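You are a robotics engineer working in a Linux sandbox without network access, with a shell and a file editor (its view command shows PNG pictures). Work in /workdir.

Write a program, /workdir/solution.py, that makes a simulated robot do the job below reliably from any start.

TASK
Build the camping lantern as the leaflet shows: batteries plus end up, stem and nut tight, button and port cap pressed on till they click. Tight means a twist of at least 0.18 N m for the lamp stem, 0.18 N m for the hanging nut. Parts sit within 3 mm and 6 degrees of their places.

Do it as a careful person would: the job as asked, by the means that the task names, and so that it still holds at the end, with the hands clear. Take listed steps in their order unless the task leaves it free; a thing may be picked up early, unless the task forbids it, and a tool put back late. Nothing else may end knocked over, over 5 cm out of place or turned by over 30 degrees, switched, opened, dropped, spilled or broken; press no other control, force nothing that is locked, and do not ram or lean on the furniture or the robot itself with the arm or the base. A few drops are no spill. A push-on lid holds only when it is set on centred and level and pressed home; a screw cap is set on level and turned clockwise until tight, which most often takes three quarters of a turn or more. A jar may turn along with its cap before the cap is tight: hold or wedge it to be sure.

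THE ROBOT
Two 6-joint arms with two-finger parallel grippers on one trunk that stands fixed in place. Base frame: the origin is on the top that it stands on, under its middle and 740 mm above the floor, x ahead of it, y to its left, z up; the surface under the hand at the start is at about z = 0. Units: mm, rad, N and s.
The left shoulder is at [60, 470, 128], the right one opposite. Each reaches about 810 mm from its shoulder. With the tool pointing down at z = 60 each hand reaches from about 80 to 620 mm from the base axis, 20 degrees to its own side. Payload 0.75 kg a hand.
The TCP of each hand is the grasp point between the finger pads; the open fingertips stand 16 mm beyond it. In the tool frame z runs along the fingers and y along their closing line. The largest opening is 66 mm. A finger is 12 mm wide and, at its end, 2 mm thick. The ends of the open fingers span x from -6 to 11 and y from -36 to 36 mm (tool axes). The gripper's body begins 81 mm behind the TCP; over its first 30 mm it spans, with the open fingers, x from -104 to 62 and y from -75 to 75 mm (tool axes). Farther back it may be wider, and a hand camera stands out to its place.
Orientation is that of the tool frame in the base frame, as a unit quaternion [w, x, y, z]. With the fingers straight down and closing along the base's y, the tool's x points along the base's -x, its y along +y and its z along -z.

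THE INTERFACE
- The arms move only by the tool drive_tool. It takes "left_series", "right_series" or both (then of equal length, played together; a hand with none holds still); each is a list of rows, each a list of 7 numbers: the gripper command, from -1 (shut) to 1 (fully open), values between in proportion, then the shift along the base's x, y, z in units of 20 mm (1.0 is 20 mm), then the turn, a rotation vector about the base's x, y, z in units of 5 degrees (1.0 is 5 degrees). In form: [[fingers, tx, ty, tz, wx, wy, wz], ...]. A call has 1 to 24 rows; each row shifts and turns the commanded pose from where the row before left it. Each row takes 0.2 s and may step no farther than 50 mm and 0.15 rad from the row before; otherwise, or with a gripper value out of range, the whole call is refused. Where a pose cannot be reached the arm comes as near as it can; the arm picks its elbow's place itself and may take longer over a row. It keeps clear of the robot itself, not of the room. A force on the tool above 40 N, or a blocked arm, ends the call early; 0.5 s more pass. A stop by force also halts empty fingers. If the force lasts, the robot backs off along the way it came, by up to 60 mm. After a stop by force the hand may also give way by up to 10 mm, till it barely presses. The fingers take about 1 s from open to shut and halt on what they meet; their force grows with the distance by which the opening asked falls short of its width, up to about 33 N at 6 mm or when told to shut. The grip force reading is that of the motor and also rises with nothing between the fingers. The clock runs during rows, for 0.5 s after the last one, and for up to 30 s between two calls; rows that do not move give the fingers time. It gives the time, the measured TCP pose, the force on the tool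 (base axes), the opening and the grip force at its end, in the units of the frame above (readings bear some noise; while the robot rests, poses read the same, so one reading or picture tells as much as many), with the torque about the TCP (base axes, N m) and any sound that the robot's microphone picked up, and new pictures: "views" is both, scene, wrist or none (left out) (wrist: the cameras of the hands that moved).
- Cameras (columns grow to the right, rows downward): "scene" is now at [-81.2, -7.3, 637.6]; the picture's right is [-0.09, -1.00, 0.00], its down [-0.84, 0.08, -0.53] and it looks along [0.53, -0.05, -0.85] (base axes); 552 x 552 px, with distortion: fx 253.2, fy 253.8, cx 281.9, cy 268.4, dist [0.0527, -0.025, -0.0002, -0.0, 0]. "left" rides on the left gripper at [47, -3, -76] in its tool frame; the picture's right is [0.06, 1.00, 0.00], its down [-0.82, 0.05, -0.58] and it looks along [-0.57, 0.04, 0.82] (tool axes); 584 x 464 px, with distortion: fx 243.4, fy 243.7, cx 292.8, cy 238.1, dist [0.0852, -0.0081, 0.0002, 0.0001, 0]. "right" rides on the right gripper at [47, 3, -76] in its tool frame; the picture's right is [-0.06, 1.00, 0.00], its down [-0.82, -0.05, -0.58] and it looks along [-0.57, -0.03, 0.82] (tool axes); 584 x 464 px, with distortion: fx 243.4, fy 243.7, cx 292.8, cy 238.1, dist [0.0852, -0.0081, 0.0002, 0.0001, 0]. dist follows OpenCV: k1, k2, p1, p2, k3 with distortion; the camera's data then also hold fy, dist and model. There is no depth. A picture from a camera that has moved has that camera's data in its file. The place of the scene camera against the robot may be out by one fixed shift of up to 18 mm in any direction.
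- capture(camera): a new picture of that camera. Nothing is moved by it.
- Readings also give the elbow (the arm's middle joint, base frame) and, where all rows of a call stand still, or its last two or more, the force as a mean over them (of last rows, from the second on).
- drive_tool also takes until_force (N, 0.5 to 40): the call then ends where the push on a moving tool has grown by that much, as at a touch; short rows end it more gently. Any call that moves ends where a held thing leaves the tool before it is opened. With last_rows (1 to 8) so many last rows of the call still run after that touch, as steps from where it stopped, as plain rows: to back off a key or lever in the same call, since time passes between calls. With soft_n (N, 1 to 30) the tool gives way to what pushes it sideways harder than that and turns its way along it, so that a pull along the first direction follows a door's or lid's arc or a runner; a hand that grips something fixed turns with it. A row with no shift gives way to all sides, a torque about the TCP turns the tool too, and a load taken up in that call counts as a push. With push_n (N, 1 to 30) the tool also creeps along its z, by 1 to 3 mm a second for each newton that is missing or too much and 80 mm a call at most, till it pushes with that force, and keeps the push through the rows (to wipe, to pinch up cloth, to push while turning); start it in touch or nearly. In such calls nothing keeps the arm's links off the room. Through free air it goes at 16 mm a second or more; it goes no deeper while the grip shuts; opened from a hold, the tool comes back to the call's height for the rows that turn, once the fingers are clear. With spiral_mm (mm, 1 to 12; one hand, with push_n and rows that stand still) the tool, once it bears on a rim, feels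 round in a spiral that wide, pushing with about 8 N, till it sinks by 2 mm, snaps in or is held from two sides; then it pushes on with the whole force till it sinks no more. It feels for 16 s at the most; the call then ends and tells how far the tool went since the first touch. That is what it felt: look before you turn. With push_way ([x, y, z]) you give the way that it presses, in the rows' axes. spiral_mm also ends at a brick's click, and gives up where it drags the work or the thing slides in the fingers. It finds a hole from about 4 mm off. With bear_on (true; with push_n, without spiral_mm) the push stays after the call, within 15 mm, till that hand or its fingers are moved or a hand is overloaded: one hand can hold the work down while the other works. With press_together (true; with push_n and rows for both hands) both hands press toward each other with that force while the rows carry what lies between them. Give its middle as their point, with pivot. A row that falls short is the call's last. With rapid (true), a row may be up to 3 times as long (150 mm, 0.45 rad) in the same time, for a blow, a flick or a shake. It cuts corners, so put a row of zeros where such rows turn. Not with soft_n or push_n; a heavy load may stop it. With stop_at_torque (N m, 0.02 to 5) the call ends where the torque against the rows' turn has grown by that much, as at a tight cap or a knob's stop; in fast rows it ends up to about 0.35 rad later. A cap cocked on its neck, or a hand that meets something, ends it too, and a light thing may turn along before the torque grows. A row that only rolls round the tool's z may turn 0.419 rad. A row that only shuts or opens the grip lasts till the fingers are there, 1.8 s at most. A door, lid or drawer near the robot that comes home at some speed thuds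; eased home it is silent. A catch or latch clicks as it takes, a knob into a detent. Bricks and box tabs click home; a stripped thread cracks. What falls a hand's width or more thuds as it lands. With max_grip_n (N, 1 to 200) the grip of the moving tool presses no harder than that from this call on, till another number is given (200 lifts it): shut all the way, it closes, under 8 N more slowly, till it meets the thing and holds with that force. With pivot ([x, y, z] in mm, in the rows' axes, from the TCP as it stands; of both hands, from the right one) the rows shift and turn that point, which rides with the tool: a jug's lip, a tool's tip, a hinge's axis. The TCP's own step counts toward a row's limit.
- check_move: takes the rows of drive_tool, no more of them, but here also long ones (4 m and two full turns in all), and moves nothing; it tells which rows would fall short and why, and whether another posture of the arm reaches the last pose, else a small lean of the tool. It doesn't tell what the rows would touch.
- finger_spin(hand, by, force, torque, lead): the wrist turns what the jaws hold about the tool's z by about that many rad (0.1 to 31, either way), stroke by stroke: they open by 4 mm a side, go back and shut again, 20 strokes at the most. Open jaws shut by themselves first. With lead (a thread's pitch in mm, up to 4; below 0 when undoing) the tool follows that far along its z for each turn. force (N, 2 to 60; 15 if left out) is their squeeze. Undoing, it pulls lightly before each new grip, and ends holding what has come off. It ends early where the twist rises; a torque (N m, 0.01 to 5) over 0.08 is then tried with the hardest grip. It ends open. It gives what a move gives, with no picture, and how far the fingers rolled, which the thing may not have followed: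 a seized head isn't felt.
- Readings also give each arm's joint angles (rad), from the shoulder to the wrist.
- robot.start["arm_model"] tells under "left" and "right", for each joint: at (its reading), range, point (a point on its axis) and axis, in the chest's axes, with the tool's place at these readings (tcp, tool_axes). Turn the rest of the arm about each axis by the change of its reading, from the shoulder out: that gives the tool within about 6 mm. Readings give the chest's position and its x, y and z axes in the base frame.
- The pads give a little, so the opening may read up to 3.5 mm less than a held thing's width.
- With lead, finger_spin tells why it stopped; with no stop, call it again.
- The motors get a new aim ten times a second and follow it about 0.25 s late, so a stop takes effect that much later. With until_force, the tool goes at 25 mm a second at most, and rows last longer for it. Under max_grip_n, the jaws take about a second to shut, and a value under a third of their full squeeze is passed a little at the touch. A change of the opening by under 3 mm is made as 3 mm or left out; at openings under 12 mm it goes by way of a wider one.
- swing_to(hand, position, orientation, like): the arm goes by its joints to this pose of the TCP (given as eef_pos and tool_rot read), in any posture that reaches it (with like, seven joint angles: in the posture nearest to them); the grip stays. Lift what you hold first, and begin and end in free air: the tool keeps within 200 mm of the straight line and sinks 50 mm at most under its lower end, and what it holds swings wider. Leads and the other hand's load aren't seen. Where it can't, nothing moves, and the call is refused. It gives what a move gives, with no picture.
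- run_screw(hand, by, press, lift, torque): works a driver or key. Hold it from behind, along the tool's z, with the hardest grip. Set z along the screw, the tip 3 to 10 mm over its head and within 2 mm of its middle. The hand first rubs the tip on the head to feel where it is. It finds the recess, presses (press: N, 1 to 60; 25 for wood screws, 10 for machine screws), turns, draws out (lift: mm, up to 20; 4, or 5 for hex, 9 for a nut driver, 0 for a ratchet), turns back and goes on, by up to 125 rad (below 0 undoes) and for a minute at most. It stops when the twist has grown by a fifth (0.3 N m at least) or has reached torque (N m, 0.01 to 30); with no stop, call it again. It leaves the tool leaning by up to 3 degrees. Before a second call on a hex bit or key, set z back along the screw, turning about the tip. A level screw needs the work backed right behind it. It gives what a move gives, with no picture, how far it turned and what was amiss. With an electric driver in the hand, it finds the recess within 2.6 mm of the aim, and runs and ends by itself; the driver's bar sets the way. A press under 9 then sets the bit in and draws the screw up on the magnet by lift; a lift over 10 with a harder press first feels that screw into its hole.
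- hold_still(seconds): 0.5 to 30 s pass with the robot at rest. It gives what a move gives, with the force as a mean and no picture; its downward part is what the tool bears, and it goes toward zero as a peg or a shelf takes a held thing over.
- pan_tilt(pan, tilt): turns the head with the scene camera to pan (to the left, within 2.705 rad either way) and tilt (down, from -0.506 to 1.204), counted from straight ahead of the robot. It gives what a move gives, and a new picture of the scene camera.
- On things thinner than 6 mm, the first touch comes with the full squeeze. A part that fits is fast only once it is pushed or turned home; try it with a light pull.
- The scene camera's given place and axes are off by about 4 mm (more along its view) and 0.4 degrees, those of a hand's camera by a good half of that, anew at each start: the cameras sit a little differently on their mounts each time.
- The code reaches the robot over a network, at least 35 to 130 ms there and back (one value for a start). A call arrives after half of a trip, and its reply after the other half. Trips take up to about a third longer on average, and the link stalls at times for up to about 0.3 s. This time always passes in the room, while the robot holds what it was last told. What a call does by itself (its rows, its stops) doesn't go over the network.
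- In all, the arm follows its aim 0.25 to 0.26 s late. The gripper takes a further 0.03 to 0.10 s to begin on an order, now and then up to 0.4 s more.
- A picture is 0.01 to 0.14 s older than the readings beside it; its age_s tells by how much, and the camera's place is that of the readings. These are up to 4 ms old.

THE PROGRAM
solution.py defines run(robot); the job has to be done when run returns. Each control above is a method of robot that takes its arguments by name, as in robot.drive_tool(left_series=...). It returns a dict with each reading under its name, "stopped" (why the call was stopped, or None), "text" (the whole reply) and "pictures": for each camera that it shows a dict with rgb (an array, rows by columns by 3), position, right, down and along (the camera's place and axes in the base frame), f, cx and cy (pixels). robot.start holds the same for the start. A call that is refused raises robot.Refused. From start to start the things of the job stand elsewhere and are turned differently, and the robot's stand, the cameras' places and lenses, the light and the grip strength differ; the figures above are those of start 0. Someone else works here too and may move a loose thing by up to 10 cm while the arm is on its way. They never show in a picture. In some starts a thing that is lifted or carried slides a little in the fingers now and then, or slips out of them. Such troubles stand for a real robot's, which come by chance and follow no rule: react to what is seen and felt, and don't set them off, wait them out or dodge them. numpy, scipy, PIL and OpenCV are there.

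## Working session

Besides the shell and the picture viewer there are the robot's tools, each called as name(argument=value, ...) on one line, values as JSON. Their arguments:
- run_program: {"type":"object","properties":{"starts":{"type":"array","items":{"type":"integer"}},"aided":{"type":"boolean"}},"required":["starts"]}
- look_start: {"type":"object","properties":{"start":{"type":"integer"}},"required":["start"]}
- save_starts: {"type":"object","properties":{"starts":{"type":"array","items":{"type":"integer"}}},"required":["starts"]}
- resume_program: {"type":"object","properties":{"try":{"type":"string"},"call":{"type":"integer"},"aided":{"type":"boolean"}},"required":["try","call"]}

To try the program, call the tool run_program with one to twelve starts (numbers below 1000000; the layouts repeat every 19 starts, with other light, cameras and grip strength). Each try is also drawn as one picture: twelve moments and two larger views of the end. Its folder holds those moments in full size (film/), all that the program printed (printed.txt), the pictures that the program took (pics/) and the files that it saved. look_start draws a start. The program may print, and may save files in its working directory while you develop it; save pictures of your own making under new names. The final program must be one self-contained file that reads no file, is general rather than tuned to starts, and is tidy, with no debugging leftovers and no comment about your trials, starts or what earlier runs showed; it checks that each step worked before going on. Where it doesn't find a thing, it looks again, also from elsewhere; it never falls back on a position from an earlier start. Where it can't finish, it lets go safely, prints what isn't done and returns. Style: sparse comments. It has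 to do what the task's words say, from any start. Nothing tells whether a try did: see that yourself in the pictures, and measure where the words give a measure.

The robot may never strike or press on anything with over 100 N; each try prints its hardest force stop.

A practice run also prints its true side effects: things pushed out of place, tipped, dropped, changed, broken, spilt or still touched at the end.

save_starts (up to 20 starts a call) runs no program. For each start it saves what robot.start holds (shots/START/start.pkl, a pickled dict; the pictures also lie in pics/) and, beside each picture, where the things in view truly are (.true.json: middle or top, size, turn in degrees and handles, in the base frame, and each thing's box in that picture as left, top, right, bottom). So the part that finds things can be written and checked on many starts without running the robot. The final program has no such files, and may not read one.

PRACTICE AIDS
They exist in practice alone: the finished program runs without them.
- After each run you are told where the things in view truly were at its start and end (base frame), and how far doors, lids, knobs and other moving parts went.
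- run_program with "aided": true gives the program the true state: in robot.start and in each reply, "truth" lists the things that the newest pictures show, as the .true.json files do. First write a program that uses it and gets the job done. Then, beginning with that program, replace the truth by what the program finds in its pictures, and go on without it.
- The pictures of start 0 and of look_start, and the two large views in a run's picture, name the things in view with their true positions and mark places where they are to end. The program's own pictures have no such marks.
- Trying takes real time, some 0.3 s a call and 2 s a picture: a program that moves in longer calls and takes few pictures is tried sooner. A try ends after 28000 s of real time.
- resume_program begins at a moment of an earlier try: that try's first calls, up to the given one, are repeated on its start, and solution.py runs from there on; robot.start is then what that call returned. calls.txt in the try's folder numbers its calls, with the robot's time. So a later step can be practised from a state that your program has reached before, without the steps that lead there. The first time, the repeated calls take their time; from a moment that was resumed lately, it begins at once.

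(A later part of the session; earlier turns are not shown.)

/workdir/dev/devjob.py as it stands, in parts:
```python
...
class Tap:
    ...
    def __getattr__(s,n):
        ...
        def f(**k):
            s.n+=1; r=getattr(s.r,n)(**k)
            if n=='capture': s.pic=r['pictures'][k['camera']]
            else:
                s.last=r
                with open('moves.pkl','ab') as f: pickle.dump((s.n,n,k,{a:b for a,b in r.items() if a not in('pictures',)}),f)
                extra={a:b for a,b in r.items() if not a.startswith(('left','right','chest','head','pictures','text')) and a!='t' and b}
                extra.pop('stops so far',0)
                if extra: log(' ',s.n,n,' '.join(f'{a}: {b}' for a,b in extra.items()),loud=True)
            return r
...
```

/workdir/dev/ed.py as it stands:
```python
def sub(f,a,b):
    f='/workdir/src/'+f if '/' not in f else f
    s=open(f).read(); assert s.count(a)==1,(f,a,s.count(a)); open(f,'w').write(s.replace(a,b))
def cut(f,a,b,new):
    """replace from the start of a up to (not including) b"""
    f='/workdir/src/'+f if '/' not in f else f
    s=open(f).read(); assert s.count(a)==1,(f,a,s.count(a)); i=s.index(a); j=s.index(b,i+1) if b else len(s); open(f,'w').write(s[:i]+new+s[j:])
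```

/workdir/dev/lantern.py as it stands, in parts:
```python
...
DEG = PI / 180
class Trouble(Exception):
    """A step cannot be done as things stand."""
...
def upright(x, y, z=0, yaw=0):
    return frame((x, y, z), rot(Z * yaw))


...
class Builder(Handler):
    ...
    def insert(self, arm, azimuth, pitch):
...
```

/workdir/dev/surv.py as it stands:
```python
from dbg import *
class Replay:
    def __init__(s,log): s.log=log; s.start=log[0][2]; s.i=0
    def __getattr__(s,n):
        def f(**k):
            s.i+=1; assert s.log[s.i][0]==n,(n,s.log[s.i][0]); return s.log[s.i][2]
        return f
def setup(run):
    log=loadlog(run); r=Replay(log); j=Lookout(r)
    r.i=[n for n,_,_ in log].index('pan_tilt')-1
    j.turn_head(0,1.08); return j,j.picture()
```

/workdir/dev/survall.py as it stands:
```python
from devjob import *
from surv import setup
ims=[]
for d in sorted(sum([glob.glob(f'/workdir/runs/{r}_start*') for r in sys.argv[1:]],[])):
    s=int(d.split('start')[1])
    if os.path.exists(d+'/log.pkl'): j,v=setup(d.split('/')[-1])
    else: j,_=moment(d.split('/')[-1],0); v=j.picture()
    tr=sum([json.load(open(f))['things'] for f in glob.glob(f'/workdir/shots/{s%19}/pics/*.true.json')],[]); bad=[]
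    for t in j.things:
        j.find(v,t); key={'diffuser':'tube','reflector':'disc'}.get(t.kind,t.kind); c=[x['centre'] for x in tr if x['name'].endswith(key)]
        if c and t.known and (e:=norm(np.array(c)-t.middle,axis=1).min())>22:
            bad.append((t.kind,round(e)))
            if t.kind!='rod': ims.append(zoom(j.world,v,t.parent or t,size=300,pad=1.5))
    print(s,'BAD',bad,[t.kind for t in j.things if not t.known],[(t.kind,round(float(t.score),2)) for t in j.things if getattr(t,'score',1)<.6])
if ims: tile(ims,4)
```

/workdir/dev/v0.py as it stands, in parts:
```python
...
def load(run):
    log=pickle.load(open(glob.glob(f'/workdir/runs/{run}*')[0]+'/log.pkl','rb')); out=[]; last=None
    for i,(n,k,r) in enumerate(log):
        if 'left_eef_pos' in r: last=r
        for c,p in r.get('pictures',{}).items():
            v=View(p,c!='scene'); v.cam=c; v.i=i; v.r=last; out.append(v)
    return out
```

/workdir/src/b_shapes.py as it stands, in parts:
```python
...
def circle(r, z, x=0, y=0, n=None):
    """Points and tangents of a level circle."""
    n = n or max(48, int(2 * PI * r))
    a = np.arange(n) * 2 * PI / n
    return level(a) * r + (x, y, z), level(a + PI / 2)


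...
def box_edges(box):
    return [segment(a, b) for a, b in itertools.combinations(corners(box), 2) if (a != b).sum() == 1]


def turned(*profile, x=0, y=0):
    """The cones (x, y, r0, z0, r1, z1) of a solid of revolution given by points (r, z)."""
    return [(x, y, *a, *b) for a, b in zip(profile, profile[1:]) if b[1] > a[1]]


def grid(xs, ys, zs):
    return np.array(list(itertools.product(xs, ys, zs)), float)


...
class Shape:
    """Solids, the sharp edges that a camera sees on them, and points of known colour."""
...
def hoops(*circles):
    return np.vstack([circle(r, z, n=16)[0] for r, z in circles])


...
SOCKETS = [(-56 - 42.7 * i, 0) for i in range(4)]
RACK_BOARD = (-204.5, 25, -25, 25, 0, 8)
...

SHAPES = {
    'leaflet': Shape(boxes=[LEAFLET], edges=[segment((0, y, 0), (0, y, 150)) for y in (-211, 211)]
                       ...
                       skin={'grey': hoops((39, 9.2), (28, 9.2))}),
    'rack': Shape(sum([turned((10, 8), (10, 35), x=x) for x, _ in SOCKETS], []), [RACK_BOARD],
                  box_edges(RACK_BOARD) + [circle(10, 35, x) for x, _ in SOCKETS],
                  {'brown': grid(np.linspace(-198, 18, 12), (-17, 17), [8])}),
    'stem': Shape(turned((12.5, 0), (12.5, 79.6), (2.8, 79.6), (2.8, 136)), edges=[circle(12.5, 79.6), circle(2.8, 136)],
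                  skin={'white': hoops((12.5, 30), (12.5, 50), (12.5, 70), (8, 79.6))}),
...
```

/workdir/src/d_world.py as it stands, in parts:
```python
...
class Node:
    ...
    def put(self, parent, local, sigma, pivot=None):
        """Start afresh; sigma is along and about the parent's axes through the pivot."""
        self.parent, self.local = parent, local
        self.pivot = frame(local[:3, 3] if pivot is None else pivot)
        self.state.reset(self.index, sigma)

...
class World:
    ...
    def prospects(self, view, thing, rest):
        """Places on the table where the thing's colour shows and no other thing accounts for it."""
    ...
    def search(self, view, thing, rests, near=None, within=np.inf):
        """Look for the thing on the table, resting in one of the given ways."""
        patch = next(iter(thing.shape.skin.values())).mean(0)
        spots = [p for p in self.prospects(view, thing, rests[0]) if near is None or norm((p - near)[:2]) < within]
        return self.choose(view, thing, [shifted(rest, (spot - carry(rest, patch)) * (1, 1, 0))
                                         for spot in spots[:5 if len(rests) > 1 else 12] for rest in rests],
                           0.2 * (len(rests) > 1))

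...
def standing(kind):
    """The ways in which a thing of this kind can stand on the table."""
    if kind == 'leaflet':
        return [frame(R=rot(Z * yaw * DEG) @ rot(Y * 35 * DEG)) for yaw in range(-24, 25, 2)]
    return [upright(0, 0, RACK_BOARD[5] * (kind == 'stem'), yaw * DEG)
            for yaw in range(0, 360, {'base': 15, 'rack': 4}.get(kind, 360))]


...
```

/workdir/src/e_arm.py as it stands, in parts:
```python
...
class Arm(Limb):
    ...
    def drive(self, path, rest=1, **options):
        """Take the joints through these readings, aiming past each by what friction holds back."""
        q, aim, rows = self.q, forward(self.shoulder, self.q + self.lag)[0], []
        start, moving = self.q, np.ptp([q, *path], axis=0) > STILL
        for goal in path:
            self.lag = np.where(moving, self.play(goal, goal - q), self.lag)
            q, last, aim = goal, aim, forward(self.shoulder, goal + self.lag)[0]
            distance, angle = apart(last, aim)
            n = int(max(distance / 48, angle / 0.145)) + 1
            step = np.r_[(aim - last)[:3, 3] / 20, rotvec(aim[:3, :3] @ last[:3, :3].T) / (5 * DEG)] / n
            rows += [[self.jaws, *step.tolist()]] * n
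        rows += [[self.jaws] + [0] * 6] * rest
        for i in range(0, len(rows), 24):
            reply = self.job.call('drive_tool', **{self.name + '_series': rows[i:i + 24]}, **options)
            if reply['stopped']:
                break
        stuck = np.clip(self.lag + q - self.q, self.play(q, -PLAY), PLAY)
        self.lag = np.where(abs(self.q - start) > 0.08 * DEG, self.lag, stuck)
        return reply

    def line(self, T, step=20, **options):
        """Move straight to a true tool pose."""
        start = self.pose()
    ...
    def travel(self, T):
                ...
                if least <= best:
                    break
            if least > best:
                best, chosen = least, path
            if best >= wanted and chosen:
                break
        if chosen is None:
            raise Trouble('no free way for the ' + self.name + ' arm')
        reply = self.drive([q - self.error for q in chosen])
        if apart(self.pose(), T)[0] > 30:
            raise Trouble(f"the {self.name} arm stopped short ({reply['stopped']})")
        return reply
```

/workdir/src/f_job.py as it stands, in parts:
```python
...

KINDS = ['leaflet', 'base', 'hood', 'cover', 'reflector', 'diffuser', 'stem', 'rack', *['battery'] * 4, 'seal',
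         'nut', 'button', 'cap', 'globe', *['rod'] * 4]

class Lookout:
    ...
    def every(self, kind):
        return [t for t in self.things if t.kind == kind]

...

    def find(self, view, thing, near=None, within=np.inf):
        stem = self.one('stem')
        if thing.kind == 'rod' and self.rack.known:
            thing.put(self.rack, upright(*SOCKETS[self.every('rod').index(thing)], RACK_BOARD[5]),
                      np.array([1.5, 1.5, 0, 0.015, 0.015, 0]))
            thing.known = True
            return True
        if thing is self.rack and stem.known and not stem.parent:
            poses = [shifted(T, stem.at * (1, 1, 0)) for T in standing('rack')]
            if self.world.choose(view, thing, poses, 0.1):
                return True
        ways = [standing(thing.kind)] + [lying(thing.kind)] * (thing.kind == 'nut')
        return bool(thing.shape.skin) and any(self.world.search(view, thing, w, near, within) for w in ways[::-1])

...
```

View /workdir/v/z.png

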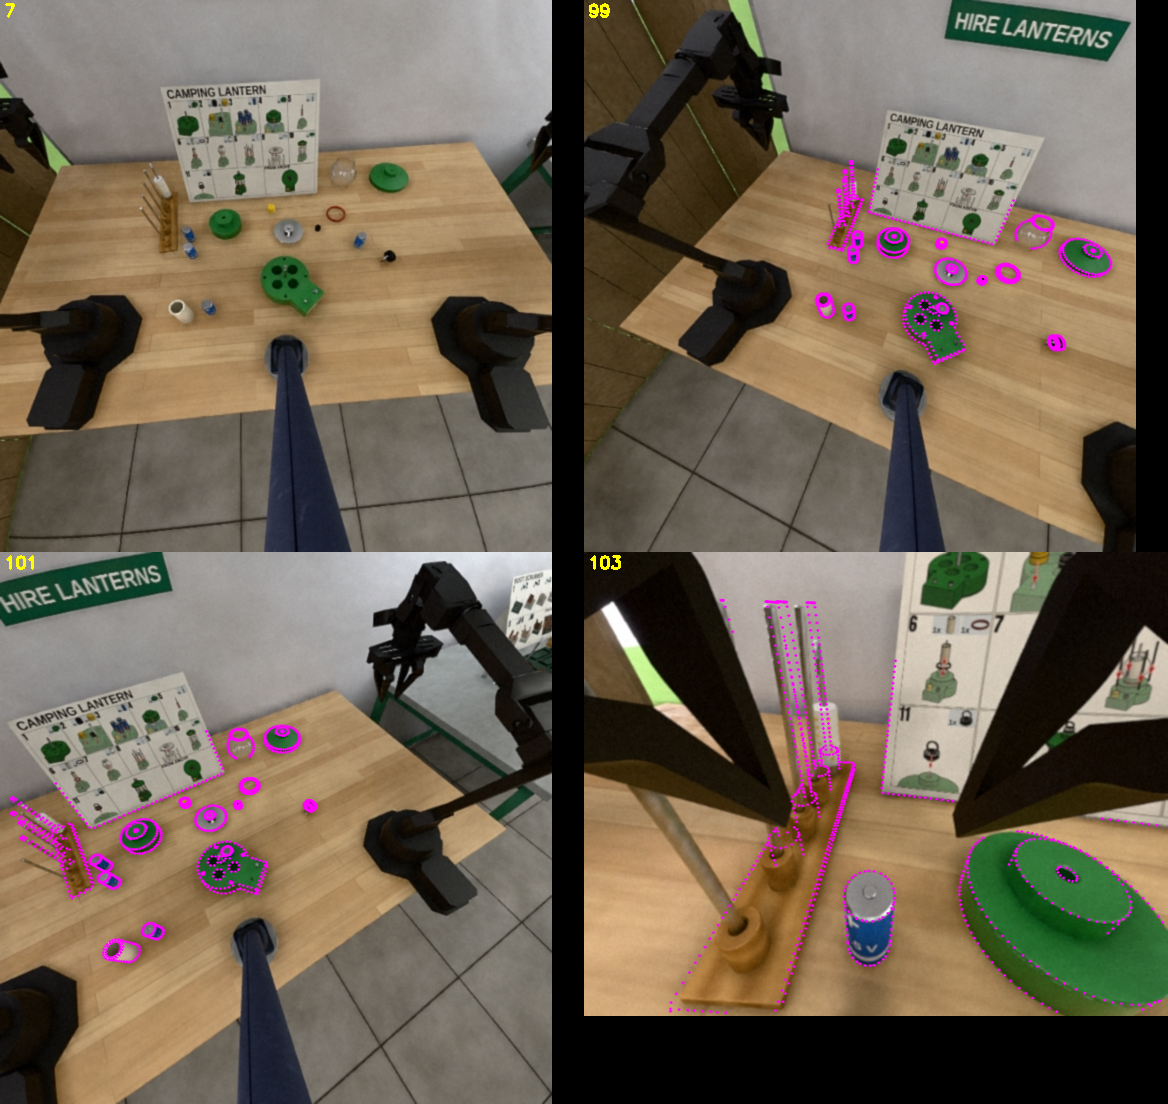

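```bash
cd /workdir/dev; python - <<'E'
from ed import *
cut('b_shapes.py',"    'rack': Shape(","    'stem': Shape(","""    'rack': rack_shape(),
    'full rack': rack_shape(full=True),
""")
sub('b_shapes.py',"SHAPES = {",'''def rack_shape(full=False):
    cones = [(x, y, 10, 8, 10, 35) for x, y in SOCKETS]
    skin = {'brown': grid(np.linspace(-198, 18, 12), (-17, 17), [8])}
    if full:
        cones += [(x, y, 3, 35, 3, 168) for x, y in SOCKETS] + turned((12.5, 8), (12.5, 88), (3, 88), (3, 144))
        skin['white'] = hoops((12.5, 20), (12.5, 45), (12.5, 70))
    return Shape(cones, [RACK_BOARD], box_edges(RACK_BOARD) + [circle(10, 35, *s) for s in SOCKETS], skin)


SHAPES = {''')
sub('d_world.py',"{'base': 15, 'rack': 4}","{'base': 15, 'rack': 8, 'full rack': 8}")
sub('f_job.py',"'cover', 'reflector', 'diffuser', 'stem', 'rack',","'cover', 'rack', 'stem', *['rod'] * 4, 'reflector', 'diffuser',")
sub('f_job.py',"'globe', *['rod'] * 4]","'globe']")
cut('f_job.py','    def find(','        ways = ','''    def find_rack(self, view):
        """The rack is told from its rods and stem, which then stand where it holds them."""
        self.rack.shape = SHAPES['full rack']
        found = self.world.search(view, self.rack, standing('full rack'))
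        self.rack.shape = SHAPES['rack']
        for thing, place in zip(self.every('stem') + self.every('rod'), [(0, 0)] + SOCKETS):
            tilt = 0.015 * (thing.kind == 'rod')
            thing.put(self.rack, upright(*place, RACK_BOARD[5]), np.array([1.5, 1.5, 0, tilt, tilt, 0]))
            thing.known = found
        return found

    def find(self, view, thing, near=None, within=np.inf):
        if thing is self.rack:
            return self.find_rack(view)
''')
sub('e_arm.py','''        self.lag = np.where(abs(self.q - start) > 0.08 * DEG, self.lag, stuck)
''','''        self.lag = np.where(abs(self.q - start) > 0.08 * DEG, self.lag, stuck)
        if reply['stopped'] and 'push_n' not in options:
            self.lag = np.zeros(6)
            raise Trouble(f"the {self.name} arm {reply['stopped']}")
''')
cut('e_arm.py',"        reply = self.drive([q - self.error for q in chosen])",None,'''        self.drive([q - self.error for q in chosen])


''')
sub('/workdir/dev/devjob.py',"' '.join(f'{a}: {b}' for a,b in extra.items())","' '.join(f'{a}: {str(b)[:110]}' for a,b in extra.items() if not a.startswith('stopped '))")
E
python ../build.py; python survall.py 007
```

```text
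1275 lines
0 BAD [] [] [('nut', 0.59)]
1 BAD [] [] [('rack', 0.54), ('stem', 0.3), ('globe', 0.56)]
2 BAD [('stem', 399), ('rod', 22)] ['battery'] [('rack', 0.52), ('stem', 0.51), ('nut', 0.51)]
3 BAD [('stem', 185)] ['diffuser'] [('stem', 0.49), ('diffuser', 0.3), ('globe', 0.59)]
4 BAD [('stem', 274)] ['battery'] [('rack', 0.55), ('stem', 0.52)]
5 BAD [] [] [('stem', 0.28)]
6 BAD [] ['rack', 'stem', 'rod', 'rod', 'rod', 'rod'] [('stem', 0.34)]
7 BAD [] [] [('globe', 0.55)]
8 BAD [] [] [('diffuser', 0.54), ('globe', 0.5)]
9 BAD [] [] [('stem', 0.27)]
```

run_program(starts=[1])

```text
start 1: the program ran to its end; ended at 317 s after 207 calls; force stops 0; side effects: none; picture: runs/020_start1/film.png
truly, at the start (base frame, mm): lantern base middle [188.0, -11.0, 50.0], turned -43.0 degrees; large battery middle [328.0, -215.0, 25.0], turned -156.0 degrees; guard rod middle [320.0, 348.0, 88.0], turned -80.0 degrees; large battery middle [122.0, 197.0, 25.0], turned 13.0 degrees; guard rod middle [362.0, 356.0, 88.0], turned -80.0 degrees; large battery middle [290.0, 272.0, 25.0], turned -177.0 degrees; guard rod middle [405.0, 364.0, 88.0], turned -80.0 degrees; large battery middle [348.0, 287.0, 25.0], turned -30.0 degrees; guard rod middle [447.0, 372.0, 88.0], turned -80.0 degrees; battery cover middle [393.0, 185.0, 23.0], turned -19.0 degrees; diffuser tube middle [106.0, 257.0, 37.0], turned 58.0 degrees; globe seal middle [443.0, -160.0, 4.0], turned 2.0 degrees; lantern globe middle [572.0, -185.0, 50.0], turned -9.0 degrees; reflector disc middle [372.0, -8.0, 12.0], turned -151.0 degrees; lantern hood middle [597.0, -352.0, 20.0], turned 158.0 degrees; lamp stem middle [502.0, 382.0, 76.0], turned -80.0 degrees
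truly, at the end (base frame, mm): lantern base middle [188.0, -11.0, 50.0], turned -43.0 degrees; large battery middle [222.0, -17.0, 37.0], turned -70.0 degrees; guard rod middle [320.0, 348.0, 88.0], turned -80.0 degrees; large battery middle [181.0, -18.0, 37.0], turned -29.0 degrees; guard rod middle [362.0, 356.0, 88.0], turned -80.0 degrees; large battery middle [180.0, 23.0, 37.0], turned -153.0 degrees; guard rod middle [405.0, 364.0, 88.0], turned -80.0 degrees; large battery middle [221.0, 26.0, 37.0], turned -111.0 degrees; guard rod middle [447.0, 372.0, 88.0], turned -80.0 degrees; battery cover middle [385.0, 167.0, 23.0], turned -24.0 degrees; diffuser tube middle [106.0, 257.0, 37.0], turned 58.0 degrees; globe seal middle [443.0, -160.0, 4.0], turned 2.0 degrees; lantern globe middle [572.0, -185.0, 50.0], turned -9.0 degrees; reflector disc middle [372.0, -8.0, 12.0], turned -151.0 degrees; lantern hood middle [597.0, -352.0, 20.0], turned 158.0 degrees; lamp stem middle [502.0, 382.0, 76.0], turned -80.0 degrees
36 pick r battery 43 0 w25.0
66 install battery [ 0.9 -1.5 11.1] tilt 1.6
75 pick l battery -33 0 w25.0
104 install battery [-0.2  0.5 10.7] tilt 0.3
113 pick l battery -56 0 w24.8
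142 install battery [ 0.6 -0.3 13. ] tilt 0.9
158 pick r battery 85 40 w25.0
191 install battery [ 1.5 -0.  11.2] tilt 1.9
203 pick l cover -41 0 w48.8
  207 drive_tool stopped: stopped in row 4 (left hand): the held thing left the tool; the commanded pose is now the measured one
207 install cover TROUBLE the left arm stopped in row 4 (left hand): the held thing left the tool; the commanded pose is now the measured one
FAILED 207 Trouble('the left arm stopped in row 4 (left hand): the held thing left the tool; the commanded pose is now the measured one') [('install', 1250), ('insert', 1188), ('travel', 927), ('drive', 834)]
MARK 207
```

```bash
cd /workdir/dev; sed -i 's/        j.find(v,t); key/        t.known or j.find(v,t); key/' survall.py; cat > /tmp/lf.py <<'E'
import sys; sys.path.insert(0,'/workdir/dev')
from surv import *
for s in range(10):
    j,v=setup(f'007_start{s}')
    for t in j.things[:4]: j.find(v,t)
    t=j.rack; t.shape=SHAPES['full rack']
    tr=json.load(open(f'/workdir/shots/{s}/pics/000_scene.true.json'))['things']
    print(s,np.mean([x['centre'] for x in tr if x['name'][-3:] in('rod','tem')],0)[:2],j.world.prospects(v,t,standing('rack')[0])[:3,:2].tolist(),end=' ')
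    of=j.world.fit
    def fit(v,t,within):
        r=of(v,t,within); print('[%.2f %.2f %.2f %.0f]'%(t.score,t.support,t.colour,t.surprise),t.at[:2].round(),end=' '); return r
    j.world.fit=fit
    print(j.find(v,t))
E
python /tmp/lf.py; python - <<'E'
import pickle
f=open('/workdir/runs/020_start1/moves.pkl','rb')
while 1:
    try: n,name,k,r=pickle.load(f)
    except EOFError: break
    if n>201: print(n,r['t'],r['left_eef_pos'],r['left_width'],r['left_finger_force'],r.get('heard'),len(k.get('left_series',[])))
E
```

```text
0 [275.8 283.6] [[276.0, 284.0], [564.0, 640.0], [260.0, 644.0]] [0.63 0.75 0.72 0] [380. 293.] True
1 [407.2 364.4] [[420.0, 348.0], [440.0, -172.0], [464.0, 32.0]] [0.54 0.72 0.70 0] [502. 364.] True
2 [385.8 285.2] [[388.0, 276.0], [492.0, 632.0], [420.0, 636.0]] [0.52 0.69 0.72 0] [461. 271.] True
3 [337.8 267.8] [[588.0, 664.0], [324.0, 276.0], [220.0, -156.0]] [0.67 0.77 0.75 0] [430. 268.] True
4 [316.6 299.6] [[336.0, 304.0], [504.0, 676.0], [124.0, -364.0]] [0.55 0.74 0.71 0] [416. 302.] True
5 [503.8 383.8] [[488.0, 368.0], [232.0, -32.0], [280.0, -208.0]] [0.61 0.73 0.75 0] [580. 345.] True
6 [390.6 237.4] [[396.0, 236.0], [580.0, 660.0], [280.0, -284.0]] 202 306.9 [395.1, 180.9, 46.4] 65.8 0.0 None 4
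203 308.9 [395.3, 180.7, 46.6] 48.8 22.6 None 4
204 310.8 [395.5, 181.1, 102.3] 48.8 22.3 None 7
206 314.2 [395.5, 181.1, 102.3] 48.8 22.3 None 0
207 316.6 [392.5, 175.0, 172.1] 0.0 25.9 None 16Traceback (most recent call last):
  File "/tmp/lf.py", line 13, in <module>
    print(j.find(v,t))
          ~~~~~~^^^^^
  File "/workdir/dev/lantern.py", line 1009, in find
    return self.find_rack(view)
           ~~~~~~~~~~~~~~^^^^^^
  File "/workdir/dev/lantern.py", line 999, in find_rack
    found = self.world.search(view, self.rack, standing('full rack'))
  File "/workdir/dev/lantern.py", line 646, in search
    return self.choose(view, thing, [shifted(rest, (spot - carry(rest, patch)) * (1, 1, 0))
           ~~~~~~~~~~~^^^^^^^^^^^^^^^^^^^^^^^^^^^^^^^^^^^^^^^^^^^^^^^^^^^^^^^^^^^^^^^^^^^^^
                                     for spot in spots[:5 if len(rests) > 1 else 12] for rest in rests],
                                     ^^^^^^^^^^^^^^^^^^^^^^^^^^^^^^^^^^^^^^^^^^^^^^^^^^^^^^^^^^^^^^^^^^^
                       0.2 * (len(rests) > 1))
                       ^^^^^^^^^^^^^^^^^^^^^^^
  File "/workdir/dev/lantern.py", line 656, in choose
    if self.fit(view, thing, within=3):
       ~~~~~~~~^^^^^^^^^^^^^^^^^^^^^^^
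  File "/tmp/lf.py", line 11, in fit
    r=of(v,t,within); print('[%.2f %.2f %.2f %.0f]'%(t.score,t.support,t.colour,t.surprise),t.at[:2].round(),end=' '); return r
                                                             ^^^^^^^^^
AttributeError: 'Thing' object has no attribute 'support'
```

```bash
cd /workdir && ls && wc -l src/*.py dev/*.py && cat solution.py
```

```text
build.py
dev
pics
runs
shots
solution.py
src
start0
v
   116 src/a_geom.py
   175 src/b_shapes.py
   134 src/c_vision.py
   253 src/d_world.py
   251 src/e_arm.py
   111 src/f_job.py
   107 src/g_skills.py
   130 src/h_build.py
    40 dev/ba.py
    47 dev/dbg.py
    87 dev/devjob.py
     7 dev/ed.py
    20 dev/geo0.py
    49 dev/k0.py
    16 dev/lag.py
  1275 dev/lantern.py
    15 dev/see.py
    17 dev/sheet.py
    11 dev/surv.py
    15 dev/survall.py
   125 dev/v0.py
  3001 total
import sys; sys.path.insert(0,'/workdir/dev')
from devjob import *
def main(j):
    j.wake()
    for a in j.arms: j.insist(j.calibrate,a); j.park(a)
    for t in j.steps():
        if t.kind in ('button','cap'): continue
        if t.kind=='nut': break
        j.insist(j.install,t)
def run(robot): guarded(main,robot)
```

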